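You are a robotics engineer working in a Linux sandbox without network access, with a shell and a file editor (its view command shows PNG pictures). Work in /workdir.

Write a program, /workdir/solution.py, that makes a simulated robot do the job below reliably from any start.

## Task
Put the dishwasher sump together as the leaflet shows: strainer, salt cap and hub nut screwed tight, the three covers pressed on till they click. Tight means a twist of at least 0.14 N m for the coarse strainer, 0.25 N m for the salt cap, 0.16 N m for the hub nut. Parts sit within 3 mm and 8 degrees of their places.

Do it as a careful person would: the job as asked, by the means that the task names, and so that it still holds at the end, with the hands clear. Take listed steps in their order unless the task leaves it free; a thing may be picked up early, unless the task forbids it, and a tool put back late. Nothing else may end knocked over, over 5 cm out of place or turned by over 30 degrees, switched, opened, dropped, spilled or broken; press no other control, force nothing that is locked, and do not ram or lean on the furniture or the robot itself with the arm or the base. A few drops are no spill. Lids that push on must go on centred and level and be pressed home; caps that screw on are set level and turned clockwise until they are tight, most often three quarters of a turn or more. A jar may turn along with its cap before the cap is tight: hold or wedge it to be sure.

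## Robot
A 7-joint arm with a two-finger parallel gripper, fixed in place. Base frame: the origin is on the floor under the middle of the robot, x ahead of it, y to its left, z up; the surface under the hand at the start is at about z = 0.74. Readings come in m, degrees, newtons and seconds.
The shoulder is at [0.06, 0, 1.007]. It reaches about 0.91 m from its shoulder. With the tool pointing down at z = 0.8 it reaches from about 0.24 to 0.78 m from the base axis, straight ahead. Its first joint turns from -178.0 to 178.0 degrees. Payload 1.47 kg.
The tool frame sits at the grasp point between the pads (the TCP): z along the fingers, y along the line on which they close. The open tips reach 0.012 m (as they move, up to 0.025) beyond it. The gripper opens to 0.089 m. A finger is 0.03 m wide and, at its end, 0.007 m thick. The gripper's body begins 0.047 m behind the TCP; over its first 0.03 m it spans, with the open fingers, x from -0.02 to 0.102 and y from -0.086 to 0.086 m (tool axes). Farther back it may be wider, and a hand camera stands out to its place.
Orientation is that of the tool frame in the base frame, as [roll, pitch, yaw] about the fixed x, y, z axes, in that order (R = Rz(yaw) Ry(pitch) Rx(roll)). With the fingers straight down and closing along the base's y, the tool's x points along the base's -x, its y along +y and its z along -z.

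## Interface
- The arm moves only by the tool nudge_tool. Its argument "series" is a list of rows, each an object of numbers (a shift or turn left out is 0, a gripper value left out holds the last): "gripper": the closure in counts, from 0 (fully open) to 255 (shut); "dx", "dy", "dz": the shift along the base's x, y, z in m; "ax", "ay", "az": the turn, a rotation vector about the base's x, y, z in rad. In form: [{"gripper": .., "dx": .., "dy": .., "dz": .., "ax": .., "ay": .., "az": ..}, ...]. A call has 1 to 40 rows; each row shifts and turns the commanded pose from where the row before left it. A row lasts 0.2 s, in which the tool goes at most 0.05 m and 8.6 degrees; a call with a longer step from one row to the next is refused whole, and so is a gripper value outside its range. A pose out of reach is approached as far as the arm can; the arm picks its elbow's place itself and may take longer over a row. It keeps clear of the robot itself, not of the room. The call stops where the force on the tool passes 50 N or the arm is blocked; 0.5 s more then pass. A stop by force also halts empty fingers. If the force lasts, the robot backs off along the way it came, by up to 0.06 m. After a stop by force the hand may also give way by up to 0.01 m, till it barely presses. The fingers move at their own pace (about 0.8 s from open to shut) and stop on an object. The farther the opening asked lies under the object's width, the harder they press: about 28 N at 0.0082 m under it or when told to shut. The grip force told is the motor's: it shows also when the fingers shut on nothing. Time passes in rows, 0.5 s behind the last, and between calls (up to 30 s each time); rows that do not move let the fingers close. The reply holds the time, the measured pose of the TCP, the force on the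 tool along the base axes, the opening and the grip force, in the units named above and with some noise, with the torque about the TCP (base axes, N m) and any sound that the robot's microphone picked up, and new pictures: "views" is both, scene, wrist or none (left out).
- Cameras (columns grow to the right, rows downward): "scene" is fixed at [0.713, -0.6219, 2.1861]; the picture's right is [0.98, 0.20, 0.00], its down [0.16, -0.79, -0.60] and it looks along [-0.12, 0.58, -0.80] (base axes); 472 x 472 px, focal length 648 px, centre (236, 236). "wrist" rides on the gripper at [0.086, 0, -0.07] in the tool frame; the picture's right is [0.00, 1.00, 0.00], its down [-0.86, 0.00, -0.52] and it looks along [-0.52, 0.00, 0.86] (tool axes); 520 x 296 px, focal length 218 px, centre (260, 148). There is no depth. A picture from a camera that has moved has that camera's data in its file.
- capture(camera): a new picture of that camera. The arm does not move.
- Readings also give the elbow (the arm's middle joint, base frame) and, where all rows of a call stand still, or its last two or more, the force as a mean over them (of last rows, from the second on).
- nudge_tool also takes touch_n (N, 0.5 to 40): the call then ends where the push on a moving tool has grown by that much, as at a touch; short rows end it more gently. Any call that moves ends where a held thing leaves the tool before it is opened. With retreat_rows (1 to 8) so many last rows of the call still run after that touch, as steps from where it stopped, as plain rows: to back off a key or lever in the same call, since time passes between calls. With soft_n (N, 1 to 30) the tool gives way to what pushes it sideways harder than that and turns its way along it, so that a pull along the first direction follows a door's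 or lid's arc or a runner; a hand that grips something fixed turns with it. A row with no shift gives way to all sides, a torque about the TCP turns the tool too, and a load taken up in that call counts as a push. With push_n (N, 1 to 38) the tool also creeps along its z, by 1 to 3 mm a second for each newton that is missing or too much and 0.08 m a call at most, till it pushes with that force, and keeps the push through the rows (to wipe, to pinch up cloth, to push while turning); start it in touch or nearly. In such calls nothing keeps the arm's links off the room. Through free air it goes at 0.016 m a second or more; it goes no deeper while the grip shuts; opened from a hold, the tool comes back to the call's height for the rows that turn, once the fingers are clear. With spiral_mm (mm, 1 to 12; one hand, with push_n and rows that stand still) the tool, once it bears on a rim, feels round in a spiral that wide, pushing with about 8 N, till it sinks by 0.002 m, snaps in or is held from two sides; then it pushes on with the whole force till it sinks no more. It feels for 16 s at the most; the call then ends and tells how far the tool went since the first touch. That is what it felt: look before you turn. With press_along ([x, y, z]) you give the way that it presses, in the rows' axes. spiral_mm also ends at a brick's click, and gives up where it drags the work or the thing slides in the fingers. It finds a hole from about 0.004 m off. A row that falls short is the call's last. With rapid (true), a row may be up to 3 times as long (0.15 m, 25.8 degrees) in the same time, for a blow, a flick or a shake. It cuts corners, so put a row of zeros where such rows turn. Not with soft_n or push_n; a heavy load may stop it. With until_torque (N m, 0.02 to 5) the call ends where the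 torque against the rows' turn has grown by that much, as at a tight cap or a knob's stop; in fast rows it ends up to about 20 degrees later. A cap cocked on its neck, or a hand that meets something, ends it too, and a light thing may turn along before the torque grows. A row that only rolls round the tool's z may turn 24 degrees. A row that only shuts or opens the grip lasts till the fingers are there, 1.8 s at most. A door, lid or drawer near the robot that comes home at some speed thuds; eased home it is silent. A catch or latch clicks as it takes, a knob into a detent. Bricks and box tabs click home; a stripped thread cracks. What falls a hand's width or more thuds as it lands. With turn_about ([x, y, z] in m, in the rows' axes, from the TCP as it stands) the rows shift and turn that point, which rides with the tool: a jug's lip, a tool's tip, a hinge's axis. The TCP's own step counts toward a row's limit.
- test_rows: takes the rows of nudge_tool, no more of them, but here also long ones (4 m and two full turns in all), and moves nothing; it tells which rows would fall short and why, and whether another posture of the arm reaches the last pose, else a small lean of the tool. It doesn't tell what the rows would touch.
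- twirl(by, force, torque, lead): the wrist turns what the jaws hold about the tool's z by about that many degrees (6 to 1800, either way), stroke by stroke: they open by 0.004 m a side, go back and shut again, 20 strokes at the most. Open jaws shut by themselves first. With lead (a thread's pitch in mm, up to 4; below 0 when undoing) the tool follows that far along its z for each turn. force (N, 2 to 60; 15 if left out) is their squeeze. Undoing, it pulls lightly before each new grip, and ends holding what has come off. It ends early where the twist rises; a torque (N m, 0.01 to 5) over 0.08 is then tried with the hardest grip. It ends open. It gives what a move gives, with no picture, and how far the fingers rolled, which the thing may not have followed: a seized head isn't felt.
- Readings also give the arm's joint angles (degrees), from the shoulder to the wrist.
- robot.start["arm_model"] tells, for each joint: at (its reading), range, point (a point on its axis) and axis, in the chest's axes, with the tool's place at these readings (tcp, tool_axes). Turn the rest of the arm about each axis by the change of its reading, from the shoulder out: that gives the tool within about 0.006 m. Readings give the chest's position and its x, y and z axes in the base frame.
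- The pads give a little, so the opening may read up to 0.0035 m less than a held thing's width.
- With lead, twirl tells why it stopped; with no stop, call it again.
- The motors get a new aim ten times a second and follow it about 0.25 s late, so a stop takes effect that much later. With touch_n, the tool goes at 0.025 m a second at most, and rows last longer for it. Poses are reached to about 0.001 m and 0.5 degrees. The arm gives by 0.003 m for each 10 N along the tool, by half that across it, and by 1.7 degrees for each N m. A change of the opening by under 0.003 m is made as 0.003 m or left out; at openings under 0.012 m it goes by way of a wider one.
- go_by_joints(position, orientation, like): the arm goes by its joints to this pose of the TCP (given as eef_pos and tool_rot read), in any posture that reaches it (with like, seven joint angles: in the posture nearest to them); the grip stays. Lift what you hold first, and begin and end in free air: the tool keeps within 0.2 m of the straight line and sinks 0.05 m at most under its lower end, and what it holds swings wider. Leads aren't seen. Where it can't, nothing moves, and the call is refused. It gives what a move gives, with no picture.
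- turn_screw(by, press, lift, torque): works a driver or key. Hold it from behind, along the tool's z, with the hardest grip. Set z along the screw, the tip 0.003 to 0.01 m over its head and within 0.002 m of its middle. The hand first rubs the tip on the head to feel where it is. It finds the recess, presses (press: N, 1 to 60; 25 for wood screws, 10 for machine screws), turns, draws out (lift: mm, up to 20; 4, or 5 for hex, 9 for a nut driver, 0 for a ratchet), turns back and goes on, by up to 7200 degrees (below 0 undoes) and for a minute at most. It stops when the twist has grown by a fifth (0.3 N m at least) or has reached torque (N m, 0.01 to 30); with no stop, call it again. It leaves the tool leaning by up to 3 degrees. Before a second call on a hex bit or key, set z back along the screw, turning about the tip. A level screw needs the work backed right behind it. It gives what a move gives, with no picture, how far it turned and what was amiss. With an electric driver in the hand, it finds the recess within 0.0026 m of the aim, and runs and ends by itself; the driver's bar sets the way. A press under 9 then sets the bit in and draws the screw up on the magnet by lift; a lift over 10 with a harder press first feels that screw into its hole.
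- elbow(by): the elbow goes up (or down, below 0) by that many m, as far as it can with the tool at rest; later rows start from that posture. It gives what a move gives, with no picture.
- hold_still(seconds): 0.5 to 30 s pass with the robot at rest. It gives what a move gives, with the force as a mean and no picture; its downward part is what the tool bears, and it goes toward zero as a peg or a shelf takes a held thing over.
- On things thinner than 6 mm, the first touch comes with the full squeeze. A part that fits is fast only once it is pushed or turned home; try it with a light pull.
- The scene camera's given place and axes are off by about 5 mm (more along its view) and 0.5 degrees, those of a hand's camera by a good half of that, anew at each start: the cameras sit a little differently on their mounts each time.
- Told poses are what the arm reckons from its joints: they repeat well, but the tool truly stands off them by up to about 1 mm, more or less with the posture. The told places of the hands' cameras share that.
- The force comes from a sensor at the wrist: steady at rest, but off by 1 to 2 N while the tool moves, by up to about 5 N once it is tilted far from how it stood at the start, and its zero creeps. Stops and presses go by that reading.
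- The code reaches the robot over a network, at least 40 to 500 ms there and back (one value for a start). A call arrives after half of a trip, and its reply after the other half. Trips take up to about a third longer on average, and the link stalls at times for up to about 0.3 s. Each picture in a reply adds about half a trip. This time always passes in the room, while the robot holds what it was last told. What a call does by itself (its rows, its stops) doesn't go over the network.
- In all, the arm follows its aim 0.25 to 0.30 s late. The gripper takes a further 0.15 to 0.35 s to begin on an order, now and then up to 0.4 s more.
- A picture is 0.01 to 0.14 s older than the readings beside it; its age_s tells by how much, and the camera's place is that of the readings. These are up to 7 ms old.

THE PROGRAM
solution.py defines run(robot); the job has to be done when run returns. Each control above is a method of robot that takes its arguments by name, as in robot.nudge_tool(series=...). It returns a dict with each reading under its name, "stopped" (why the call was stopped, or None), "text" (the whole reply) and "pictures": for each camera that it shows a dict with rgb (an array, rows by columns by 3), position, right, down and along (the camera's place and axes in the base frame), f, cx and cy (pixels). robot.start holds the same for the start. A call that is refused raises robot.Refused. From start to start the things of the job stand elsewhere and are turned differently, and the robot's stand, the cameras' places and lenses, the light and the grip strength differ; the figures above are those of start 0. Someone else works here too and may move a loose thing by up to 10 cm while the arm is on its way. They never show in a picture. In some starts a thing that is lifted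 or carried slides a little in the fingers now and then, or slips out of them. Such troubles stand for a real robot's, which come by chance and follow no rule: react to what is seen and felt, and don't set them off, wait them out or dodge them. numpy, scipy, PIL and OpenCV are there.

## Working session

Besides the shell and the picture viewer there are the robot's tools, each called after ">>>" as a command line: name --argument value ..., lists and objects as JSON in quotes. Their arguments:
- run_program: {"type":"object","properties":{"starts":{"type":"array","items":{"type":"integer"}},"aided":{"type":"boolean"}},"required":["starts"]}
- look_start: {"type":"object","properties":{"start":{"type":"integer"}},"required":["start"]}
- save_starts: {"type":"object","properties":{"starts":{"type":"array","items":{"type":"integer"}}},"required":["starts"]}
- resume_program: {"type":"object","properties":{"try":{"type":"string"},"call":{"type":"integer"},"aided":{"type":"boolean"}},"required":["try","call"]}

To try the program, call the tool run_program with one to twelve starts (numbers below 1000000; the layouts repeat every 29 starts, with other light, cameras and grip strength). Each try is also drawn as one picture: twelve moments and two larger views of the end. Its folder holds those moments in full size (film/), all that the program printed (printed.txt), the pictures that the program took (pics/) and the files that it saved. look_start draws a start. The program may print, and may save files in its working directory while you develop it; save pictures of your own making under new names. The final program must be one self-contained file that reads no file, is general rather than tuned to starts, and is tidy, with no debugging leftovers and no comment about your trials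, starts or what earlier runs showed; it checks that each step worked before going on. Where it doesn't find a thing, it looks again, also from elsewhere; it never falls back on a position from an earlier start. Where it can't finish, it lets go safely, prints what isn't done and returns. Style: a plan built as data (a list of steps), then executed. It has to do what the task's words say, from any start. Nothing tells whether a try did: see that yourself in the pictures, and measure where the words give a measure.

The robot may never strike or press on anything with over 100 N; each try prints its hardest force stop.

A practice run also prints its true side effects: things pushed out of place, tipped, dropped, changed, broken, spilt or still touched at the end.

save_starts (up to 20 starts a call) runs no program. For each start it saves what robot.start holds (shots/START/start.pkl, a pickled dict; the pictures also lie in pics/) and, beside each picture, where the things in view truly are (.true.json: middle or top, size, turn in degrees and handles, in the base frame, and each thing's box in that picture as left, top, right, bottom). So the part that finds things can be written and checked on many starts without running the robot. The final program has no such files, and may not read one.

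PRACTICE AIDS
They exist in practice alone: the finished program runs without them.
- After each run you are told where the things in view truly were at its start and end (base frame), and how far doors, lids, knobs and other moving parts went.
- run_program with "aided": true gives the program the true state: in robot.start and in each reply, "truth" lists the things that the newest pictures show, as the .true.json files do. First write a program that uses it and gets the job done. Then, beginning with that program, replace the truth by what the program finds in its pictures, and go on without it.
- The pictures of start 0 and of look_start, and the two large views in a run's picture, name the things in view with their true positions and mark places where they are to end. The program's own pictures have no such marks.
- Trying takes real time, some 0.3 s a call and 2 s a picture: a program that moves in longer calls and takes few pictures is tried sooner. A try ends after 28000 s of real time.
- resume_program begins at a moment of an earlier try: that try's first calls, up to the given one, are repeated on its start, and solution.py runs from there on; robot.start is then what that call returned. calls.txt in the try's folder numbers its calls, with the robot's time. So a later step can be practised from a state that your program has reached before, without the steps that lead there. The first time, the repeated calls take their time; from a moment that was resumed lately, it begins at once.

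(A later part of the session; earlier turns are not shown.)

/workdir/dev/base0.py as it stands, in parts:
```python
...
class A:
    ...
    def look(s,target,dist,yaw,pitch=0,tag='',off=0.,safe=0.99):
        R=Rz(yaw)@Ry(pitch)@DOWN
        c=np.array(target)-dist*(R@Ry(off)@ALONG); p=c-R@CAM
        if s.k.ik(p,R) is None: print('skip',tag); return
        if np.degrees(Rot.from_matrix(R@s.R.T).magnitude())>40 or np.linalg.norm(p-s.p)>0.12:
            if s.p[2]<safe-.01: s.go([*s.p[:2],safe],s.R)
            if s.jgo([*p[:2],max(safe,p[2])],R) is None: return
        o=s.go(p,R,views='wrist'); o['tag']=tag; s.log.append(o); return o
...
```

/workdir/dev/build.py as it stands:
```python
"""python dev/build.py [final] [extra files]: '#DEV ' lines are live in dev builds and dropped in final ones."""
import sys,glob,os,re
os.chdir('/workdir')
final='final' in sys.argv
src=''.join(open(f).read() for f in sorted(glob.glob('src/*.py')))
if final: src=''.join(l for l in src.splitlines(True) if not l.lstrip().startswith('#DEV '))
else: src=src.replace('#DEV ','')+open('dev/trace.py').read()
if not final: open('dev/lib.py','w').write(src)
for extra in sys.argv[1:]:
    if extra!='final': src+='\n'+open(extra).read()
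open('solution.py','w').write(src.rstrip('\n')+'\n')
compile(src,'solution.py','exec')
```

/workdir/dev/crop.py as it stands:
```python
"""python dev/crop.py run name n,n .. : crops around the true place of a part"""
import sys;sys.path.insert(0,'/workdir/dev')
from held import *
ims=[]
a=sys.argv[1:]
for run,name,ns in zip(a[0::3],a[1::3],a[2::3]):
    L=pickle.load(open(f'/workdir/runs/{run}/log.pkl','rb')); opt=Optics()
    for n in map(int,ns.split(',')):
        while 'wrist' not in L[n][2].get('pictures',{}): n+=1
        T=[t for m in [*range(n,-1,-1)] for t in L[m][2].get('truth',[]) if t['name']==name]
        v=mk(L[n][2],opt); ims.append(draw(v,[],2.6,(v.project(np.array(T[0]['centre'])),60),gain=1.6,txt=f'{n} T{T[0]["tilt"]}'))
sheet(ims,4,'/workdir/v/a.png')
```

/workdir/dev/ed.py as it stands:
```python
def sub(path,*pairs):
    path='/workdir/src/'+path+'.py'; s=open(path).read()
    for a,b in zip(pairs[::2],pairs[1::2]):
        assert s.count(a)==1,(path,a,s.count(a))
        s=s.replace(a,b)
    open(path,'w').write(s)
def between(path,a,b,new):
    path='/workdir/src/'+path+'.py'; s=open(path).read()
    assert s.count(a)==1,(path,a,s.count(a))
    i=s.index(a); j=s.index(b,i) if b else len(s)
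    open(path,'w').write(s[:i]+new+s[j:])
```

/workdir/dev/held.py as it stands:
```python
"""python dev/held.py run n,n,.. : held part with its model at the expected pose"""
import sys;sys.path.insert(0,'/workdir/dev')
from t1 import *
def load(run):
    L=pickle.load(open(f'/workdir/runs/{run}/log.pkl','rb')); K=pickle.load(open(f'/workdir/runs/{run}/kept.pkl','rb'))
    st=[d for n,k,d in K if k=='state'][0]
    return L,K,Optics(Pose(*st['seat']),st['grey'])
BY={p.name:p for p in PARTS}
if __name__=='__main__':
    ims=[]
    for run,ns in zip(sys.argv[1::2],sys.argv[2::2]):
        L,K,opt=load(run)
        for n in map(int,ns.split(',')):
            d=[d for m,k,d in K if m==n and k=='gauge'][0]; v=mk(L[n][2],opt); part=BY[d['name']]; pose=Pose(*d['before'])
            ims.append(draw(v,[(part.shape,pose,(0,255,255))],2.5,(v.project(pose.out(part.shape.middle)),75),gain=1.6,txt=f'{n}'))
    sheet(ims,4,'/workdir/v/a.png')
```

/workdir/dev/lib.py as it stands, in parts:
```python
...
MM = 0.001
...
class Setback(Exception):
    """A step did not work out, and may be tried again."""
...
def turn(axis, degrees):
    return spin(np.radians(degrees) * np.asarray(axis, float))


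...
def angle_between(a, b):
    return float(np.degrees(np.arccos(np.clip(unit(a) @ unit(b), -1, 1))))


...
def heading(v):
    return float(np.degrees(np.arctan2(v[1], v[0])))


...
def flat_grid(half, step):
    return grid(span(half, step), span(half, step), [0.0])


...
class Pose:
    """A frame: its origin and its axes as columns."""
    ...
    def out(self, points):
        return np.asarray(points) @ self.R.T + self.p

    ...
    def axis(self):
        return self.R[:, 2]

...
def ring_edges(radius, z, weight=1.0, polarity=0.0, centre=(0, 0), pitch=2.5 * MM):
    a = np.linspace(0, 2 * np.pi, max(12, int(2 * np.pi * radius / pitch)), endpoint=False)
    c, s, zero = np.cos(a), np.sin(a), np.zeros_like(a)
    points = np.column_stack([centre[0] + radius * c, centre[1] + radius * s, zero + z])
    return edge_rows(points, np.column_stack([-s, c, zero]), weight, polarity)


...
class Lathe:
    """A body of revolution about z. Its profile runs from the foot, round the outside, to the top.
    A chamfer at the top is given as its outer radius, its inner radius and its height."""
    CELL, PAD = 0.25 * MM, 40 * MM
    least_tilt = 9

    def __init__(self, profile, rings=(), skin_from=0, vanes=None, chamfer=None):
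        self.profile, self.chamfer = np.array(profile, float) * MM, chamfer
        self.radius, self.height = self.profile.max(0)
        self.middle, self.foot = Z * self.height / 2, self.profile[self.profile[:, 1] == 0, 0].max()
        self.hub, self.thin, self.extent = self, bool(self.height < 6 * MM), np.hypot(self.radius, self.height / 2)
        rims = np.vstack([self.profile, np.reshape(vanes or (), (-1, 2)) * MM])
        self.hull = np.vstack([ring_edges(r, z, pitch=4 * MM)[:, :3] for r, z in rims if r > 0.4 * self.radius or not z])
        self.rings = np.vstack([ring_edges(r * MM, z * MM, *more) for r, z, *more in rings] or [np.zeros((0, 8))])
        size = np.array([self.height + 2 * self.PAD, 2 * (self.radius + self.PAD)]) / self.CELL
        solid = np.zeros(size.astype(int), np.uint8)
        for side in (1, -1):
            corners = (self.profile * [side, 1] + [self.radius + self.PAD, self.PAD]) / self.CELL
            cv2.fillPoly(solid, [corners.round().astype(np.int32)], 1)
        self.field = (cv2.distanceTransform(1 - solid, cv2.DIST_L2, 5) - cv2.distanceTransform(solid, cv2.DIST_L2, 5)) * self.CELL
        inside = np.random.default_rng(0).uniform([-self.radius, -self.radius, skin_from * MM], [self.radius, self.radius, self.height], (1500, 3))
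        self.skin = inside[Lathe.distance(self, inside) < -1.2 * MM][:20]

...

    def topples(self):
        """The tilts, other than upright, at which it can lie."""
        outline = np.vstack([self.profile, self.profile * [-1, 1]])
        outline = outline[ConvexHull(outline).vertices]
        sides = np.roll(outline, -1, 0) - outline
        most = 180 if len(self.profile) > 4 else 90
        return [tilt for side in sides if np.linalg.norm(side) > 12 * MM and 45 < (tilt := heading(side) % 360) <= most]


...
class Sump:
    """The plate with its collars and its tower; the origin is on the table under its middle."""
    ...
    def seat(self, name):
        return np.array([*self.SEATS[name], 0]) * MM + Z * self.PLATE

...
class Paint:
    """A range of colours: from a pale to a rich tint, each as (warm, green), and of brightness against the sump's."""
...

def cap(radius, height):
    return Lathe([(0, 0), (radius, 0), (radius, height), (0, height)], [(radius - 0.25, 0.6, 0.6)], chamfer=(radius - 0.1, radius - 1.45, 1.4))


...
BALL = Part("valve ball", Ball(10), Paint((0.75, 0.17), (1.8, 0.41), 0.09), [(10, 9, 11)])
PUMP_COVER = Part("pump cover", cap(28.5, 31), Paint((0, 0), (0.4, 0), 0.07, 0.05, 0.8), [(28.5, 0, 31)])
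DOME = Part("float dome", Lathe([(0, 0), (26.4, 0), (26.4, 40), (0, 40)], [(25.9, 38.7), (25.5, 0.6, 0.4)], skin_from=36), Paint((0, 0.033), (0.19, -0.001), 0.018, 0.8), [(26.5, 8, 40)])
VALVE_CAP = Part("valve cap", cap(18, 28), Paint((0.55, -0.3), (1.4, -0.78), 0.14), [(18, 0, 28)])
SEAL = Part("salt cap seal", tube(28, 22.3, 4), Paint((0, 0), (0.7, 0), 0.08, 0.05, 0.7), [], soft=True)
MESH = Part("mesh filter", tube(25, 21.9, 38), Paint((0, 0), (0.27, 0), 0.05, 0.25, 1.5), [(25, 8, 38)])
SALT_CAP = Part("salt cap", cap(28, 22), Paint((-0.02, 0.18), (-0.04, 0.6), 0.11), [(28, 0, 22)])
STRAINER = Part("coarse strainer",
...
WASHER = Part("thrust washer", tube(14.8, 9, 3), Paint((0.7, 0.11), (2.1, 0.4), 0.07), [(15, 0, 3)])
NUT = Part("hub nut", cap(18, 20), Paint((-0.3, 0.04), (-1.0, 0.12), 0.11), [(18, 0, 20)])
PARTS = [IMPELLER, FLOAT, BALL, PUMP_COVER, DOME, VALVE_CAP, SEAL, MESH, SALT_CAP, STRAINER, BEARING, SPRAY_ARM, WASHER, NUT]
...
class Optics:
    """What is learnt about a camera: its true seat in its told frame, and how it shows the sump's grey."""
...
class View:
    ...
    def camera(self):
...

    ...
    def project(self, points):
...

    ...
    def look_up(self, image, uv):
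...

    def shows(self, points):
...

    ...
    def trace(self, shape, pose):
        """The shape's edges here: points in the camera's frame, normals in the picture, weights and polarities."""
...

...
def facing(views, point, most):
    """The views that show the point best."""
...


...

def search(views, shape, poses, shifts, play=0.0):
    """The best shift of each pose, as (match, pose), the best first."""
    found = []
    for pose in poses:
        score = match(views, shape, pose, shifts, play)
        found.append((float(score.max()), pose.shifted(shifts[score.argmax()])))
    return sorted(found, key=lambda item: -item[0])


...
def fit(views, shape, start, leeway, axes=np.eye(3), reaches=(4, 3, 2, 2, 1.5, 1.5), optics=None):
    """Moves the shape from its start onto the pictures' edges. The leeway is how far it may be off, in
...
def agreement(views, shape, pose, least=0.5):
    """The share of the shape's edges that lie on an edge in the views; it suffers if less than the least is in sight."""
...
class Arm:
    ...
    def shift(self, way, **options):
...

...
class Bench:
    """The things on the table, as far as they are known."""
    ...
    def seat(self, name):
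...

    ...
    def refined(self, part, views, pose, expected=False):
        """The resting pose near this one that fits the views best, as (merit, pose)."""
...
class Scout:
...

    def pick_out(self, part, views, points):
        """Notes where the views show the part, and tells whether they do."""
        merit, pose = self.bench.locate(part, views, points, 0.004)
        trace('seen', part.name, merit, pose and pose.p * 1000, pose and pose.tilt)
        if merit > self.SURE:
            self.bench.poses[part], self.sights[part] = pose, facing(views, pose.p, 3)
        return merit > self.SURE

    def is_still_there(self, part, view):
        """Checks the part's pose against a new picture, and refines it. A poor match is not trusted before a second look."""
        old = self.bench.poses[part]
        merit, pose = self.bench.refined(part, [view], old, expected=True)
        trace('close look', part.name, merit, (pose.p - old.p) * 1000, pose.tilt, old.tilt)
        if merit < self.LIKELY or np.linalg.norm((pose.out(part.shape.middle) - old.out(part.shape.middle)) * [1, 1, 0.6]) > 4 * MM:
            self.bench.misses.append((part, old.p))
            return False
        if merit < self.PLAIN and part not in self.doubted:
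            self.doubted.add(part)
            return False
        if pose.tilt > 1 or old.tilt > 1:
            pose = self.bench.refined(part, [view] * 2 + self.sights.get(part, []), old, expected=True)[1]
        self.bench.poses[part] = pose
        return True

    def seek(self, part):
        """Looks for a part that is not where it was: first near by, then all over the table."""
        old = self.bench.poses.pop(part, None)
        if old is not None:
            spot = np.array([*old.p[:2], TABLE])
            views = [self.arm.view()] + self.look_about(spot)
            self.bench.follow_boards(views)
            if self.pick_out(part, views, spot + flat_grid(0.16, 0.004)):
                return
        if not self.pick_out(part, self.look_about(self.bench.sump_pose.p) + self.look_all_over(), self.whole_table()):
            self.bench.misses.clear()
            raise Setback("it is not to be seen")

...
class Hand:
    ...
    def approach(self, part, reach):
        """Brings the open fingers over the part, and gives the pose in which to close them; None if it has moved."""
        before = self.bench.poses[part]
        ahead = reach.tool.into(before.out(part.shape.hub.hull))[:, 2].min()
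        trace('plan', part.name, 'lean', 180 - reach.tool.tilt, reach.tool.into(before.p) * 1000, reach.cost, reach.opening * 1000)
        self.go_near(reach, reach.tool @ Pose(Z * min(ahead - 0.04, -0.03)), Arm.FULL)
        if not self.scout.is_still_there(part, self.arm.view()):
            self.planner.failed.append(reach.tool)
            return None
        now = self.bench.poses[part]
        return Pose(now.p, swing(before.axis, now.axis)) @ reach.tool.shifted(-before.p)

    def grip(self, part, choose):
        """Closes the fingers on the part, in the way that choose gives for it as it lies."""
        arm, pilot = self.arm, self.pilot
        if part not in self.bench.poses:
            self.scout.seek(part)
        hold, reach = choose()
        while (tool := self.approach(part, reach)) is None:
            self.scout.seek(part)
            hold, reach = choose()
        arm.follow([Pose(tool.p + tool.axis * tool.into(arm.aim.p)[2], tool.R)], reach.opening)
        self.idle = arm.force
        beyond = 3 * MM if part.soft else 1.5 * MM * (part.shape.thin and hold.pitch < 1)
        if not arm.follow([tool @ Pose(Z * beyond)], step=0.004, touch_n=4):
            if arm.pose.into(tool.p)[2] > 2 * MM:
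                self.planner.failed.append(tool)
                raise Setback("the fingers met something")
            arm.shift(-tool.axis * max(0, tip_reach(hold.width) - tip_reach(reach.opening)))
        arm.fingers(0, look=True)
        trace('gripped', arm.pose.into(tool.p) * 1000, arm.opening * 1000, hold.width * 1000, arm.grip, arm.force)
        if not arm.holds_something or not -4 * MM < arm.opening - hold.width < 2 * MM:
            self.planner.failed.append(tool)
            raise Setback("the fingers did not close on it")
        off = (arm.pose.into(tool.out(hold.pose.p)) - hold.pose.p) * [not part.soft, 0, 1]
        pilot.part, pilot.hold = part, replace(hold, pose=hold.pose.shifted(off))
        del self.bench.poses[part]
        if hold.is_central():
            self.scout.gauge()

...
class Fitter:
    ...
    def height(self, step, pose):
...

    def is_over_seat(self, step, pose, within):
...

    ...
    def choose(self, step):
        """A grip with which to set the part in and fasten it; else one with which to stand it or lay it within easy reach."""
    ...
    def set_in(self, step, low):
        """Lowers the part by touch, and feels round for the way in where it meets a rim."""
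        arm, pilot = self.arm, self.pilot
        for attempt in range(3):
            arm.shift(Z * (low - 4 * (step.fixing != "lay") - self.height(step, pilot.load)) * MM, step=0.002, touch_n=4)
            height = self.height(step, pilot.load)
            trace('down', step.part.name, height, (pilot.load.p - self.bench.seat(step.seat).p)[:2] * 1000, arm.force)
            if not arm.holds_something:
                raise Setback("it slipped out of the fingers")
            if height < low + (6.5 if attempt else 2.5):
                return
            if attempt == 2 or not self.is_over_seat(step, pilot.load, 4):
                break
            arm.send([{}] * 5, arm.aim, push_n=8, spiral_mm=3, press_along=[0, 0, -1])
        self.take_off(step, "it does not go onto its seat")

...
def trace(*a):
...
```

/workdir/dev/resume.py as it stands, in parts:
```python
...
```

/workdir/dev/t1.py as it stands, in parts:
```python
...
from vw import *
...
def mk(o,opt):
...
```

View /workdir/v/a.png

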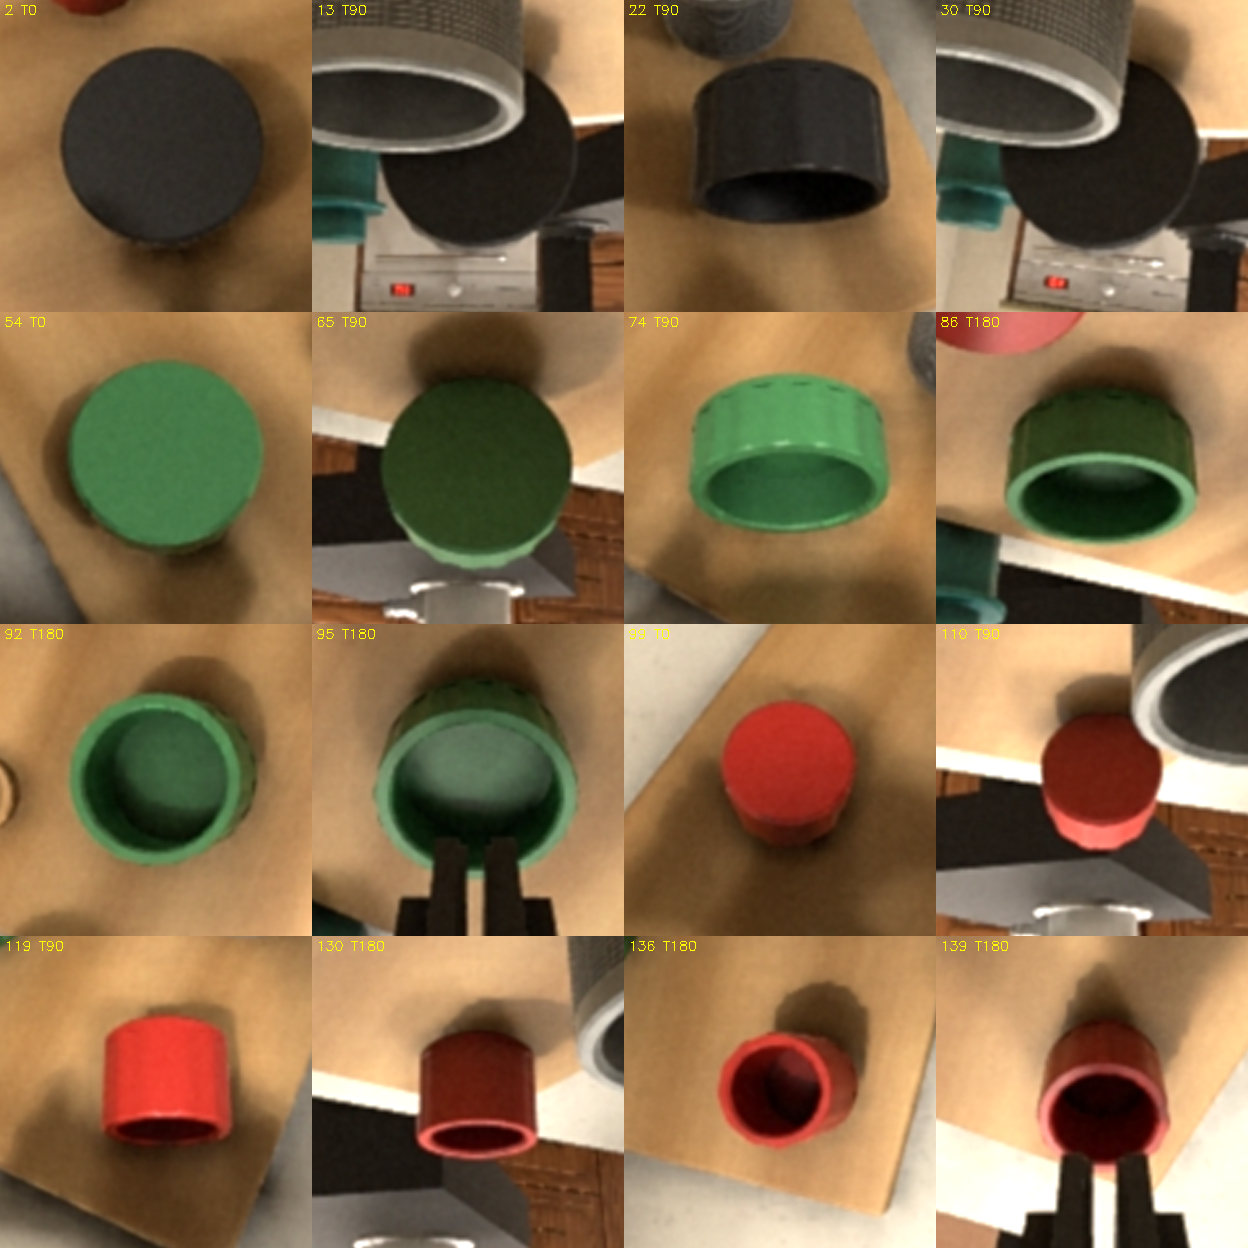

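```bash
cd /workdir && cat > dev/mouths.py <<'E'
"""collects views of upright / inverted caps with the true pose -> /tmp/mouths.pkl"""
import sys;sys.path.insert(0,'/workdir/dev')
from held import *
import glob,os
CAPS=[PUMP_COVER,DOME,VALVE_CAP,SALT_CAP,NUT]; D=[]
rng=np.random.default_rng(0)
for run in sorted(os.path.basename(r) for r in glob.glob('/workdir/runs/039_*')+glob.glob('/workdir/runs/04[2-4]_*')):
    try: L=pickle.load(open(f'/workdir/runs/{run}/log.pkl','rb'))
    except Exception: continue
    try: opt=load(run if run[:3] not in ('043','044') else '042_start107')[2]
    except Exception: continue
    for n,(nm,k,o) in enumerate(L):
        if 'wrist' not in o.get('pictures',{}) or n<12 and run[:3] not in ('043','044'): continue
        for t in o.get('truth',[]):
            p=BY.get(t['name'])
            if p in CAPS and t['tilt'] in (0,180) and t['foot_top_z'][0]<0.76:
                c=np.array(t['centre']); d=np.linalg.norm(c-o['pictures']['wrist']['position'])
                if d<0.42 and (t['tilt'] or d<0.17 or rng.random()<0.12):
                    o2={a:o[a] for a in('eef_pos','tool_rot','gripper_width')}; o2['pictures']={'wrist':o['pictures']['wrist']}
                    D.append((run,n,p.name,t['tilt'],c,d,o2,(opt.seat.p,opt.seat.R,opt.grey)))
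pickle.dump(D,open('/tmp/mouths.pkl','wb')); print(len(D))
E
python dev/mouths.py; cat > /tmp/m.py <<'E'
import sys;sys.path.insert(0,'/workdir/dev')
from held import *
D=pickle.load(open('/tmp/mouths.pkl','rb'))
class Mouth:
    def __init__(s,r): s.rows=ring_edges(r*MM,0,1,-1,pitch=2*np.pi*r*MM/36)
    def edges(s,eye): return s.rows
for run,n,name,tilt,c,d,o,(sp,sR,g) in D:
    if not tilt or d>0.3: continue
    p=BY[name]; v=mk(o,Optics(Pose(sp,sR),g))
    if not v.shows(c): continue
    pose=fit([v],p.shape,Pose(c+Z*p.shape.height/2,turn(X,180)),(2,2,.3,0,0,0)); R=p.shape.radius/MM
    rs=np.arange(4,R-1,0.25); a=np.array([agreement([v],Mouth(r),pose) for r in rs])
    print(run[-12:],n,name,'d %.2f'%d,'whole %.2f'%agreement([v],p.shape,pose),'best r',rs[a.argmax()],'%.2f'%a.max())
E
python /tmp/m.py
```

```text
679
042_start112 125 valve cap d 0.27 whole 0.78 best r 12.0 0.49
042_start112 127 valve cap d 0.29 whole 0.87 best r 11.5 0.65
042_start112 131 valve cap d 0.15 whole 0.91 best r 16.25 0.32
042_start112 134 valve cap d 0.12 whole 0.54 best r 15.75 0.36
042_start112 208 valve cap d 0.17 whole 0.94 best r 16.75 0.54
043_start107 57 float dome d 0.16 whole 0.60 best r 25.25 0.30
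043_start107 60 float dome d 0.20 whole 0.74 best r 25.25 0.30
043_start107 63 float dome d 0.20 whole 0.74 best r 25.25 0.32
043_start107 66 float dome d 0.16 whole 0.73 best r 25.25 0.77
043_start107 69 float dome d 0.21 whole 0.73 best r 25.25 0.49
043_start107 78 float dome d 0.25 whole 0.38 best r 25.25 0.26
043_start107 82 float dome d 0.28 whole 0.41 best r 25.0 0.40
043_start107 88 float dome d 0.23 whole 0.77 best r 23.0 0.24
043_start107 91 float dome d 0.23 whole 0.84 best r 24.25 0.04
043_start107 98 float dome d 0.26 whole 0.32 best r 6.0 0.18
043_start107 102 float dome d 0.29 whole 0.46 best r 10.75 0.47
043_start107 102 hub nut d 0.17 whole 0.70 best r 16.75 0.52
043_start107 105 hub nut d 0.21 whole 0.91 best r 15.25 0.40
043_start107 108 float dome d 0.22 whole 0.82 best r 22.75 0.27
043_start107 108 hub nut d 0.21 whole 0.84 best r 15.25 0.51
043_start107 111 hub nut d 0.16 whole 0.89 best r 16.75 0.47
044_start107 86 salt cap d 0.17 whole 0.85 best r 26.75 0.29
044_start107 89 salt cap d 0.21 whole 0.89 best r 25.5 0.41
044_start107 92 salt cap d 0.21 whole 0.93 best r 20.5 0.47
044_start107 95 salt cap d 0.16 whole 0.92 best r 26.75 0.41
044_start107 99 salt cap d 0.16 whole 0.85 best r 21.5 0.44
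044_start107 106 salt cap d 0.10 whole 0.48 best r 21.25 0.32
044_start107 110 salt cap d 0.13 whole 0.43 best r 25.25 0.31
044_start107 113 salt cap d 0.22 whole 0.87 best r 26.5 0.51
044_start107 115 salt cap d 0.27 whole 0.89 best r 7.75 0.32
044_start107 119 salt cap d 0.22 whole 0.86 best r 25.25 0.41
044_start107 122 salt cap d 0.18 whole 0.87 best r 25.5 0.48
044_start107 126 salt cap d 0.09 whole 0.50 best r 24.75 0.36
044_start107 130 valve cap d 0.17 whole 0.75 best r 16.75 0.59
044_start107 130 salt cap d 0.12 whole 0.46 best r 26.5 0.28
044_start107 133 valve cap d 0.20 whole 0.82 best r 16.75 0.28
044_start107 133 salt cap d 0.21 whole 0.86 best r 20.75 0.54
044_start107 136 valve cap d 0.20 whole 0.84 best r 11.5 0.27
044_start107 136 salt cap d 0.26 whole 0.85 best r 25.25 0.33
044_start107 139 valve cap d 0.16 whole 0.95 best r 16.75 0.33
044_start107 139 salt cap d 0.16 whole 0.83 best r 25.5 0.51
```

```bash
cd /workdir && sed -i 's/ring_edges(r\*MM,0,1,-1/ring_edges(r*MM,0,1,1/' /tmp/m.py && python /tmp/m.py | awk '{print $1,$2,$3,$4,$6,$11,$12}' | column -c 200
```

```text
bash: column: command not found
```

```bash
cd /workdir && python /tmp/m.py | awk '{printf "%s %s %s %s %s | ", $2,$4,$6,$11,$12; if(NR%4==0) print ""}'
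```

```text
125 cap 0.27 14.25 0.84 | 127 cap 0.29 14.25 0.95 | 131 cap 0.15 15.0 0.86 | 134 cap 0.12 16.75 0.63 | 
208 cap 0.17 15.0 0.92 | 57 dome 0.16 22.5 0.48 | 60 dome 0.20 23.0 0.62 | 63 dome 0.20 23.0 0.59 | 
66 dome 0.16 23.75 0.57 | 69 dome 0.21 23.5 0.60 | 78 dome 0.25 20.75 0.38 | 82 dome 0.28 14.25 0.53 | 
88 dome 0.23 22.75 0.64 | 91 dome 0.23 22.75 0.11 | 98 dome 0.26 6.0 0.21 | 102 dome 0.29 6.0 0.34 | 
102 nut 0.17 6.25 0.78 | 105 nut 0.21 6.75 0.79 | 108 dome 0.22 22.75 0.64 | 108 nut 0.21 6.5 0.84 | 
111 nut 0.16 7.0 0.85 | 86 cap 0.17 23.75 0.90 | 89 cap 0.21 23.25 0.74 | 92 cap 0.21 23.5 0.80 | 
95 cap 0.16 24.0 0.60 | 99 cap 0.16 23.0 0.49 | 106 cap 0.10 26.25 0.50 | 110 cap 0.13 21.75 0.59 | 
113 cap 0.22 23.25 0.85 | 115 cap 0.27 23.5 0.71 | 119 cap 0.22 23.75 0.60 | 122 cap 0.18 24.0 0.64 | 
126 cap 0.09 23.5 0.58 | 130 cap 0.17 13.75 0.85 | 130 cap 0.12 23.5 0.50 | 133 cap 0.20 14.25 0.79 | 
133 cap 0.21 23.0 0.74 | 136 cap 0.20 14.5 0.70 | 136 cap 0.26 23.75 0.70 | 139 cap 0.16 15.0 0.89 | 
139 cap 0.16 24.0 0.88 | 
```

```bash
cd /workdir && cat > /tmp/m.py <<'E'
import sys;sys.path.insert(0,'/workdir/dev')
from held import *
D=pickle.load(open('/tmp/mouths.pkl','rb'))
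MR={'valve cap':14.6,'salt cap':23.5,'hub nut':6.7,'float dome':23.2,'pump cover':25.2}
class Mouth:
    def __init__(s,r): s.rows=ring_edges(r*MM,0,1,1,pitch=2*np.pi*r*MM/36); s.middle=np.zeros(3)
    def edges(s,eye): return s.rows
S={}
for run,n,name,tilt,c,d,o,(sp,sR,g) in D:
    p=BY[name]; v=mk(o,Optics(Pose(sp,sR),g))
    if not v.shows(c): continue
    H=p.shape.height
    pose=fit([v],p.shape,Pose(c-Z*H/2),(2,2,.3,0,0,0))
    if agreement([v],p.shape,pose)<0.45: continue
    twin=pose@Pose(Z*H,turn(X,180)); m=Mouth(MR[name])
    a=agreement([v],m,twin)
    f=fit([v],m,twin,(.5,.5,.5,0,0,0),reaches=(2,1.5)); b=agreement([v],m,f)
    # brightness step
    r=MR[name]*MM; px=v.f/d
    def lum(r):
        P=f.out(ring_edges(r,0,pitch=2*np.pi*r/36.01)[:,:3]); uv=v.project(P).astype(np.float32); return np.log(cv2.remap(v.signal[...,0],uv[None,:,0],uv[None,:,1],cv2.INTER_LINEAR)[0]+.05),v.shows(P)
    (i,k1),(ou,k2)=lum(r-2.5*MM),lum(r+1.2*MM)
    st=np.median((ou-i)[k1&k2]) if (k1&k2).sum()>10 else np.nan
    S.setdefault((name,tilt,int(d>0.18)+int(d>0.26)),[]).append((a,b,st))
for k in sorted(S):
    A=np.array(S[k]); q=[0,25,50] if k[1] else [50,95,100]
    print(k,len(A),*[np.nanpercentile(A[:,i],q) for i in range(3)])
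E
python /tmp/m.py
```

```text
('float dome', 0, 0) 44 [0.17 0.3  0.42] [0.22 0.47 0.52] [0.   0.05 0.11]
('float dome', 0, 1) 1 [0.17 0.17 0.17] [0.16 0.16 0.16] [0.04 0.04 0.04]
('float dome', 0, 2) 8 [0.17 0.35 0.39] [0.17 0.42 0.51] [0.   0.03 0.04]
('float dome', 180, 0) 1 [0.27 0.27 0.27] [0.4 0.4 0.4] [0.05 0.05 0.05]
('float dome', 180, 1) 6 [0.08 0.34 0.51] [0.14 0.49 0.54] [0.07 0.09 0.1 ]
('float dome', 180, 2) 1 [0.09 0.09 0.09] [0.12 0.12 0.12] [0. 0. 0.]
('hub nut', 0, 0) 46 [0.04 0.14 0.21] [0.04 0.17 0.2 ] [-0.    0.04  0.08]
('hub nut', 0, 1) 4 [0.08 0.14 0.15] [0.1  0.17 0.17] [0.   0.02 0.02]
('hub nut', 0, 2) 23 [0.04 0.11 0.14] [0.04 0.12 0.15] [0.   0.01 0.01]
('hub nut', 180, 0) 2 [0.69 0.73 0.76] [0.76 0.78 0.81] [0.73 1.08 1.42]
('hub nut', 180, 1) 2 [0.85 0.85 0.85] [0.87 0.87 0.88] [1.64 1.64 1.64]
('pump cover', 0, 0) 59 [0.09 0.17 0.19] [0.14 0.48 0.51] [-0.01  0.45  0.52]
('pump cover', 0, 1) 7 [0.11 0.15 0.15] [0.17 0.38 0.39] [-0.01  0.02  0.02]
('pump cover', 0, 2) 22 [0.16 0.28 0.34] [0.18 0.39 0.47] [0.05 0.17 0.21]
('salt cap', 0, 0) 32 [0.08 0.12 0.13] [0.09 0.14 0.14] [-0.    0.01  0.02]
('salt cap', 0, 1) 6 [0.09 0.35 0.42] [0.1  0.37 0.45] [0.   0.01 0.01]
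('salt cap', 0, 2) 18 [0.31 0.56 0.57] [0.36 0.57 0.61] [0.   0.02 0.02]
('salt cap', 180, 0) 8 [0.3  0.41 0.51] [0.42 0.44 0.57] [0.16 0.76 0.85]
('salt cap', 180, 1) 7 [0.48 0.56 0.65] [0.66 0.69 0.73] [0.66 0.7  0.73]
('salt cap', 180, 2) 1 [0.69 0.69 0.69] [0.68 0.68 0.68] [0.84 0.84 0.84]
('valve cap', 0, 0) 82 [0.09 0.24 0.27] [0.1  0.29 0.46] [-0.01  0.02  0.06]
('valve cap', 0, 1) 4 [0.21 0.28 0.28] [0.28 0.38 0.4 ] [0.   0.03 0.03]
('valve cap', 0, 2) 9 [0.27 0.37 0.37] [0.27 0.44 0.47] [0.   0.07 0.11]
('valve cap', 180, 0) 5 [0.54 0.58 0.64] [0.73 0.74 0.86] [1.01 1.75 1.81]
('valve cap', 180, 1) 2 [0.72 0.73 0.74] [0.73 0.74 0.75] [1.21 1.23 1.25]
('valve cap', 180, 2) 3 [0.7  0.74 0.78] [0.75 0.79 0.84] [1.05 1.06 1.07]
```

```bash
cd /workdir && python dev/crop.py 043_start107 "float dome" 60,63,66,88 042_start107 "float dome" 20,98 042_start120 "float dome" 20,98 && python - <<'E'
import pickle
D=pickle.load(open('/tmp/mouths.pkl','rb'))
print([(d[0][-3:],d[1],round(d[5],2)) for d in D if d[2]=='float dome' and d[0][:3]=='042' and d[5]<0.2])
E
```

```text
[('108', 95, np.float64(0.16)), ('108', 98, np.float64(0.13)), ('109', 96, np.float64(0.16)), ('109', 99, np.float64(0.13)), ('114', 44, np.float64(0.16)), ('114', 58, np.float64(0.17)), ('114', 69, np.float64(0.13)), ('114', 72, np.float64(0.09)), ('114', 89, np.float64(0.16)), ('114', 92, np.float64(0.13)), ('115', 91, np.float64(0.16)), ('115', 94, np.float64(0.13)), ('117', 41, np.float64(0.12)), ('117', 44, np.float64(0.09)), ('117', 91, np.float64(0.16)), ('117', 94, np.float64(0.13)), ('120', 55, np.float64(0.15)), ('120', 58, np.float64(0.13)), ('120', 90, np.float64(0.16)), ('120', 93, np.float64(0.13)), ('127', 73, np.float64(0.17)), ('127', 76, np.float64(0.14)), ('127', 95, np.float64(0.16)),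 ('127', 98, np.float64(0.13))]
```

```bash
cd /workdir && python dev/crop.py 043_start107 "float dome" 60,63,66,88 042_start108 "float dome" 95 042_start120 "float dome" 90 042_start127 "float dome" 95 042_start115 "float dome" 91 && echo ok
```

```text
ok
```

View /workdir/v/a.png

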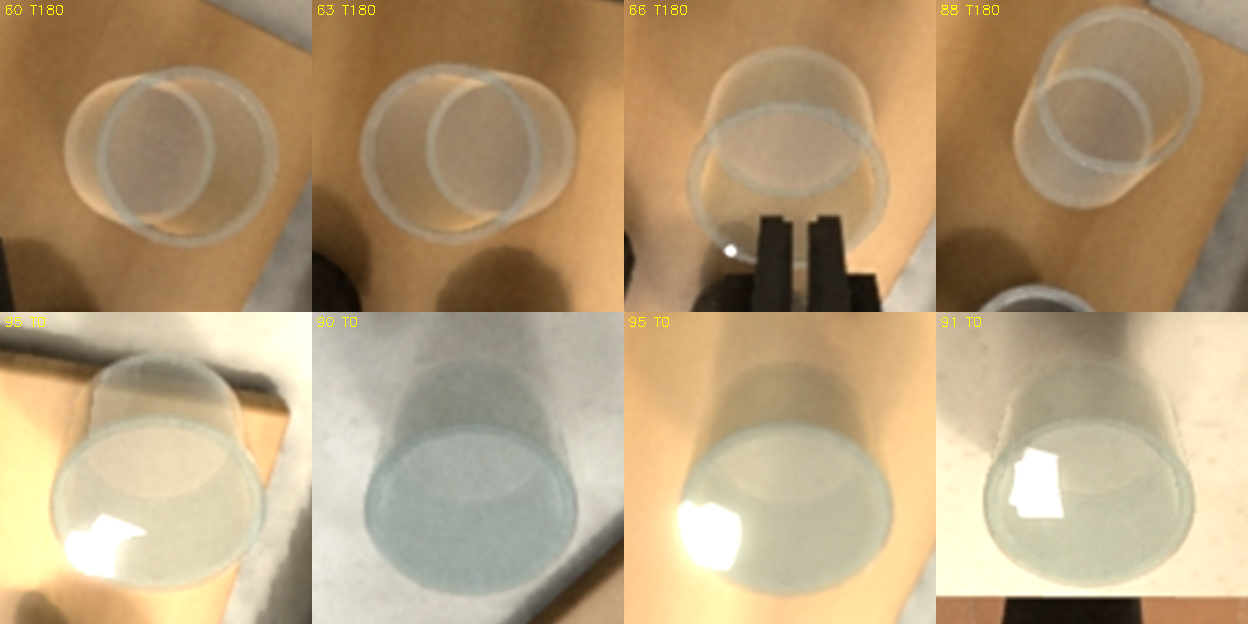

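```bash
cd /workdir && cat > /tmp/m.py <<'E'
import sys;sys.path.insert(0,'/workdir/dev')
from held import *
D=pickle.load(open('/tmp/mouths.pkl','rb'))
MR={'valve cap':14.6,'salt cap':23.5,'hub nut':6.7,'float dome':23.2,'pump cover':25.2}
S={}
for run,n,name,tilt,c,d,o,(sp,sR,g) in D:
    p=BY[name]; v=mk(o,Optics(Pose(sp,sR),g))
    if not v.shows(c): continue
    H=p.shape.height
    pose=fit([v],p.shape,Pose(c-Z*H/2),(2,2,.3,0,0,0))
    if agreement([v],p.shape,pose)<0.4: continue
    f=pose@Pose(Z*H,turn(X,180)); r=MR[name]*MM
    def col(r):
        P=f.out(ring_edges(r,0,pitch=2*np.pi*r/36.01)[:,:3]); a=np.float32(v.look_up(v.colour,v.project(P))); a[:,0]=np.log(a[:,0]+.05); return a,v.shows(P)
    (i,k1),(ou,k2)=col(r-3*MM),col(r+1.2*MM)
    if (k1&k2).sum()<12: continue
    st=np.median((ou-i)[k1&k2],0); lo=np.percentile((ou-i)[k1&k2,0],25)
    S.setdefault((name,tilt,int(d>0.23)),[]).append((*st,lo))
    if name=='pump cover' and st[0]>.2: print(run,n,d,st,lo)
for k in sorted(S):
    A=np.array(S[k]); q=[0,50,100]
    print(k,len(A),*[np.nanpercentile(A[:,i],q) for i in (0,3,1,2)])
E
python /tmp/m.py
```

```text
042_start131 68 0.3311128206518135 [0.23 0.22 0.  ] -0.032348216
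('float dome', 0, 0) 45 [-0.06  0.01  0.07] [-0.64 -0.04  0.03] [-0.05  0.01  0.18] [-0.03 -0.    0.01]
('float dome', 0, 1) 7 [-0.04  0.01  0.04] [-0.07 -0.01  0.02] [-0.02  0.01  0.08] [-0.01 -0.    0.  ]
('float dome', 180, 0) 7 [0.06 0.09 0.12] [-0.04  0.03  0.07] [-0.14 -0.1  -0.01] [-0.    0.    0.01]
('float dome', 180, 1) 1 [0. 0. 0.] [-0.05 -0.05 -0.05] [-0. -0. -0.] [-0. -0. -0.]
('hub nut', 0, 0) 48 [-0.07 -0.    0.07] [-0.13 -0.03  0.01] [-0.04 -0.    0.06] [-0.02  0.    0.02]
('hub nut', 0, 1) 21 [-0.02 -0.    0.02] [-0.05 -0.01  0.  ] [-0.03 -0.    0.01] [-0.01  0.    0.01]
('hub nut', 180, 0) 4 [0.99 1.67 2.12] [0.62 1.6  2.02] [0.07 0.51 0.83] [0.   0.03 0.05]
('pump cover', 0, 0) 65 [-0.13 -0.01  0.18] [-0.53 -0.06 -0.01] [0.   0.05 0.24] [-0.01 -0.01  0.01]
('pump cover', 0, 1) 23 [-0.07  0.03  0.23] [-0.09 -0.03  0.05] [0.01 0.15 0.27] [-0.01 -0.01  0.  ]
('salt cap', 0, 0) 37 [-0.04 -0.    0.02] [-0.13 -0.03  0.  ] [-0.01  0.01  0.03] [-0.03 -0.01  0.01]
('salt cap', 0, 1) 19 [-0.01  0.    0.03] [-0.07 -0.01  0.01] [0.   0.02 0.07] [-0.06 -0.04 -0.01]
('salt cap', 180, 0) 14 [0.15 0.82 1.28] [-0.04  0.61  0.94] [-0.13 -0.03  0.15] [-0.5  -0.26  0.05]
('salt cap', 180, 1) 2 [0.74 0.8  0.85] [0.56 0.58 0.6 ] [0.02 0.02 0.02] [-0.27 -0.24 -0.21]
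('valve cap', 0, 0) 86 [-0.21 -0.    0.05] [-0.55 -0.03  0.01] [-0.08  0.01  0.1 ] [-0.04  0.02  0.1 ]
('valve cap', 0, 1) 11 [-0.02  0.    0.08] [-0.09 -0.03  0.01] [-0.24 -0.08  0.02] [0.02 0.13 0.17]
('valve cap', 180, 0) 7 [1.1  1.52 1.93] [0.8  1.2  1.73] [-1.17 -1.   -0.57] [0.39 0.64 0.8 ]
('valve cap', 180, 1) 3 [1.07 1.09 1.27] [0.78 0.93 1.08] [-0.68 -0.63 -0.55] [0.33 0.39 0.52]
```

```bash
cd /workdir && cat > /tmp/e4.py <<'E'
import sys; sys.path.insert(0,'/workdir/dev')
from ed import *
sub('b_shapes','''    A chamfer at the top is given as its outer radius, its inner radius and its height."""''',
'''    A chamfer at the top is given as its outer radius, its inner radius and its height; a mouth in the
    foot, as its radius and the least contrast that it shows against its rim."""''',
'skin_from=0, vanes=None, chamfer=None):','skin_from=0, vanes=None, chamfer=None, mouth=None):',
'''        self.profile, self.chamfer = np.array(profile, float) * MM, chamfer
''','''        self.profile, self.chamfer, self.mouth = np.array(profile, float) * MM, chamfer, mouth
''',
'''    def topples(self):
        """The tilts''','''    def reversed(self, pose):
        return pose @ Pose(Z * self.height, turn(X, 180))

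    def topples(self):
        """The tilts''')
sub('c_parts','''def cap(radius, height):
    return Lathe([(0, 0), (radius, 0), (radius, height), (0, height)], [(radius - 0.25, 0.6, 0.6)], chamfer=(radius - 0.1, radius - 1.45, 1.4))
''','''def cap(radius, height, mouth):
    return Lathe([(0, 0), (radius, 0), (radius, height), (0, height)], [(radius - 0.25, 0.6, 0.6), (mouth, 0, 0.6, 1)],
                 chamfer=(radius - 0.1, radius - 1.45, 1.4), mouth=(mouth, 0.27))
''','cap(28.5, 31)','cap(28.5, 31, 25.2)','cap(18, 28)','cap(18, 28, 14.6)','cap(28, 22)','cap(28, 22, 23.5)','cap(18, 20)','cap(18, 20, 6.7)',
'''[(25.9, 38.7), (25.5, 0.6, 0.4)], skin_from=36), Paint(''','''[(25.9, 38.7), (25.5, 0.6, 0.4)], skin_from=36, mouth=(23.2, 0.1)),
            Paint(''')
sub('d_vision','''def search(views, shape, poses, shifts, play=0.0):''','''def hollowness(view, shape, pose):
    """From -1 to 1: whether the view shows a cap's foot as flat, or as a mouth that is darker or warmer than its rim."""
    (radius, contrast), way = shape.mouth, view.camera.p - pose.p
    rings = [pose.out(ring_edges(1, 0, pitch=0.17)[:, :3] * (radius + more) * MM) for more in (1.2, -3)]
    seen = view.shows(rings[0]) & view.shows(rings[1])
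    if seen.mean() < 0.4 or angle_between(way, -pose.axis) > 72:
        return 0.0
    rim, inside = (np.float32(view.look_up(view.colour, view.project(ring[seen]))) for ring in rings)
    step = np.median(np.log((rim[:, 0] + 0.05) / (inside[:, 0] + 0.05)) + inside[:, 1] - rim[:, 1])
    return np.clip(step / contrast - 1, -1, 1) * min(1, 0.2 / np.linalg.norm(way)) ** 2


def right_way_round(views, shape, pose, axis):
    """The pose or, for a cap, its reverse: as the views show the mouth, and in doubt the one that points along the axis."""
    if not shape.mouth:
        return pose
    return max(pose, shape.reversed(pose), key=lambda way: sum(hollowness(view, shape, way) for view in views) + 0.15 * way.axis @ axis)


def search(views, shape, poses, shifts, play=0.0):''')
sub('j_scout','''    def pick_out(self, part, views, points):''','''    def pick_out(self, part, views, points, axis=Z):''',
'''            self.bench.poses[part], self.sights[part] = pose, facing(views, pose.p, 3)
''','''            self.sights[part] = facing(views, pose.p, 3)
            self.bench.poses[part] = right_way_round(self.sights[part], part.shape, pose, axis)
            #DEV if self.bench.poses[part] is not pose: trace('REVERSED', self.bench.poses[part].tilt)
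''',
'''spot + flat_grid(0.16, 0.004)):''','''spot + flat_grid(0.16, 0.004), old.axis):''')
between('j_scout','    def is_still_there(','    def seek(','''    def is_still_there(self, part):
        """Checks the part's pose against a close look and refines it, or else finds the part anew. A poor match is not trusted before a second look."""
        old, view = self.bench.poses[part], self.arm.view()
        merit, pose = self.bench.refined(part, [view], old, expected=True)
        #DEV trace('close look', part.name, merit, (pose.p - old.p) * 1000, pose.tilt, old.tilt)
        if merit < self.LIKELY or np.linalg.norm((pose.out(part.shape.middle) - old.out(part.shape.middle)) * [1, 1, 0.6]) > 4 * MM:
            self.bench.misses.append((part, old.p))
        elif merit < self.PLAIN and part not in self.doubted:
            self.doubted.add(part)
        else:
            if pose.tilt > 1 or old.tilt > 1:
                pose = self.bench.refined(part, [view] * 2 + self.sights.get(part, []), old, expected=True)[1]
            self.bench.poses[part] = right_way_round([view], part.shape, pose, old.axis)
            #DEV if self.bench.poses[part] is not pose: trace('REVERSED', self.bench.poses[part].tilt)
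            return self.bench.poses[part] is pose
        self.seek(part)
        return False

''')
sub('k_job','''        if not self.scout.is_still_there(part, self.arm.view()):''','''        if not self.scout.is_still_there(part):''',
'''        hold, reach = choose()
        while (tool := self.approach(part, reach)) is None:
            self.scout.seek(part)
            hold, reach = choose()
''','''        for _ in range(6):
            hold, reach = choose()
            if tool := self.approach(part, reach):
                break
        else:
            raise Setback("it is never where it was seen")
''',
'''            if attempt == 2 or not self.is_over_seat(step, pilot.load, 4):
''','''            if step.fixing == "press" and height > step.entry - 2:
                pilot.hold = replace(pilot.hold, pose=step.part.shape.reversed(pilot.hold.pose))
                arm.shift(0.01 * Z, step=0.004)
                raise Setback("it is upside down")
            if attempt == 2 or not self.is_over_seat(step, pilot.load, 4):
''')
E
python /tmp/e4.py; python dev/build.py dev/rec.py; cat > /tmp/m.py <<'E'
import sys;sys.path.insert(0,'/workdir/dev')
from held import *
D=pickle.load(open('/tmp/mouths.pkl','rb'))
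S={}
for run,n,name,tilt,c,d,o,(sp,sR,g) in D:
    p=BY[name]; v=mk(o,Optics(Pose(sp,sR),g))
    if not v.shows(c): continue
    H=p.shape.height
    pose=fit([v],p.shape,Pose(c-Z*H/2),(2,2,.3,0,0,0))
    if agreement([v],p.shape,pose)<0.4: continue
    h=hollowness(v,p.shape,p.shape.reversed(pose))
    S.setdefault((name,tilt,int(d>0.23)),[]).append(h)
for k in sorted(S):
    A=np.sort(S[k]); print(k,len(A),A[:8] if k[1] else A[::-1][:8])
L,K,opt=load('042_start107'); L=pickle.load(open('/workdir/runs/044_start107/log.pkl','rb'))
b=Bench(Sump()); 
for name,ns in (('pump cover',(13,16,18,22,25,27,30)),('salt cap',(65,68,70,74)),('valve cap',(110,113,115,119))):
  p=BY[name]
  for n in ns:
    if 'wrist' not in L[n][2].get('pictures',{}): continue
    v=mk(L[n][2],opt); t=[t for t in L[n][2]['truth'] if t['name']==name]
    if not t: continue
    c=np.array(t[0]['centre']); Rs=[turn(Z,y)@turn(Y,90) for y in range(0,360,6)]
    pose=search([v],p.shape,[Pose(c-R@p.shape.middle,R) for R in Rs],np.zeros((1,3)),.5*MM)[0][1]; pose=fit([v],p.shape,pose,(1,1,1,3,3,3))
    print(name,n,'%.2f'%agreement([v],p.shape,pose),'heading %.0f'%heading(pose.axis),*['%.2f'%hollowness(v,p.shape,w) for w in (pose,p.shape.reversed(pose))])
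E
python /tmp/m.py
```

```text
('float dome', 0, 0) 46 [ 0.   -0.23 -0.31 -0.44 -0.48 -0.53 -0.71 -0.74]
('float dome', 0, 1) 8 [ 0.   -0.24 -0.26 -0.29 -0.3  -0.32 -0.48 -0.55]
('float dome', 180, 0) 8 [0.   0.   0.36 0.6  0.75 0.94 0.97 1.  ]
('float dome', 180, 1) 1 [0.]
('hub nut', 0, 0) 50 [ 0.    0.   -0.72 -0.84 -0.86 -0.87 -0.89 -0.91]
('hub nut', 0, 1) 24 [ 0.    0.    0.   -0.24 -0.25 -0.26 -0.26 -0.27]
('hub nut', 180, 0) 4 [0.   0.97 0.98 1.  ]
('pump cover', 0, 0) 66 [ 0.    0.    0.    0.   -0.93 -0.94 -0.99 -1.  ]
('pump cover', 0, 1) 23 [ 0.    0.   -0.22 -0.26 -0.32 -0.35 -0.36 -0.37]
('salt cap', 0, 0) 37 [-0.9  -0.94 -0.96 -0.96 -0.96 -0.98 -0.99 -1.  ]
('salt cap', 0, 1) 19 [-0.25 -0.28 -0.28 -0.29 -0.3  -0.31 -0.39 -0.41]
('salt cap', 180, 0) 14 [-1.    0.84  0.91  1.    1.    1.    1.    1.  ]
('salt cap', 180, 1) 2 [0.59 0.64]
('valve cap', 0, 0) 86 [ 0.    0.   -0.58 -0.78 -0.78 -0.78 -0.8  -0.83]
('valve cap', 0, 1) 11 [ 0.05 -0.13 -0.18 -0.26 -0.26 -0.26 -0.29 -0.3 ]
('valve cap', 180, 0) 7 [1. 1. 1. 1. 1. 1. 1.]
('valve cap', 180, 1) 3 [0.37 0.51 0.6 ]
pump cover 13 0.65 heading 23 0.00 -0.90
pump cover 16 0.76 heading 24 0.00 0.00
pump cover 18 0.82 heading 23 0.00 0.00
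pump cover 22 0.85 heading -156 0.00 0.00
pump cover 25 0.69 heading -155 0.00 0.00
pump cover 27 0.81 heading 24 0.00 0.00
pump cover 30 0.70 heading 17 0.00 -1.00
salt cap 65 0.84 heading 69 0.00 -0.93
salt cap 68 0.82 heading 72 0.00 0.00
salt cap 70 0.73 heading -108 0.00 0.00
salt cap 74 0.79 heading -108 0.00 -1.00
valve cap 110 0.81 heading 68 0.00 -0.09
valve cap 113 0.72 heading -113 0.00 0.00
valve cap 115 0.69 heading -113 0.00 0.00
valve cap 119 0.89 heading -113 0.00 0.00
```

```bash
cd /workdir && python - <<'E'
import sys; sys.path.insert(0,'/workdir/dev')
from ed import *
sub('d_vision','''np.clip(step / contrast - 1, -1, 1)''','''np.clip(step / contrast - 1, -1 if pose.tilt > 135 else -0.2, 1)''',
'''or as a mouth that is darker or warmer than its rim."""''','''or as a mouth that is darker or warmer than its rim.
    Light may fall into a cap that lies on its side, so there a flat look counts for little."""''')
E
python dev/resume.py 042_start112 5 6; cat dev/trace.py
```

```text
call 113

_LINES=[]; _REC=[None]
def trace(*a):
    with np.printoptions(suppress=True,precision=1,linewidth=200):
        n=len(_REC[0].log)-1 if _REC[0] else 0
        _LINES.append(f'[{n}] '+' '.join(f'{x:.2f}' if isinstance(x,(float,np.floating)) else str(x) for x in a))
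def keep(kind,**k):
    if _REC[0]: _REC[0].kept.append((len(_REC[0].log)-1,kind,{a:((b.p,b.R) if isinstance(b,Pose) else b) for a,b in k.items()}))
EXPERIMENT=None; RESUME=None; STOP_AT=99
def _p(q): return (q.p,q.R)
def checkpoint(f,k):
    trace('======== STEP',k,PLAN[k].part.name,'clock',f.arm.reply['clock'])
    b=f.bench
    if _REC[0]: _REC[0].kept.append((len(_REC[0].log)-1,'state',dict(k=k,seat=_p(f.arm.optics.seat),grey=f.arm.optics.grey,sump=_p(b.sump_pose),boards=[(a.knobs/MM,_p(q)) for a,q in b.boards],leaflet=_p(b.leaflet),poses={a.name:_p(q) for a,q in b.poses.items()},aim=_p(f.arm.aim),start={a:c for a,c in _REC[0].start.items() if a!='pictures'})))
    if k>=STOP_AT: raise SystemExit
def resume(f):
    if not RESUME: return None
    import pickle,base64
    d=pickle.loads(base64.b64decode(RESUME)); b=f.bench
    f.arm.optics.seat=Pose(*d['seat']); f.arm.optics.grey=d['grey']; b.sump_pose=Pose(*d['sump']); b.boards=[(Board(a),Pose(*q)) for a,q in d['boards']]; b.leaflet=Pose(*d['leaflet'])
    b.poses={a:Pose(*d['poses'][a.name]) for a in PARTS if a.name in d['poses']}; b.sump.caps={s.seat:(s.part.shape,b.sump.seat(s.seat)+Z*s.rest*MM) for s in PLAN[:d["k"]] if s.fixing in ("press","screw")}; f.arm.aim=Pose(*d['aim']); f.scout.sights={a:[] for a in PARTS}
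    return d['k']
```

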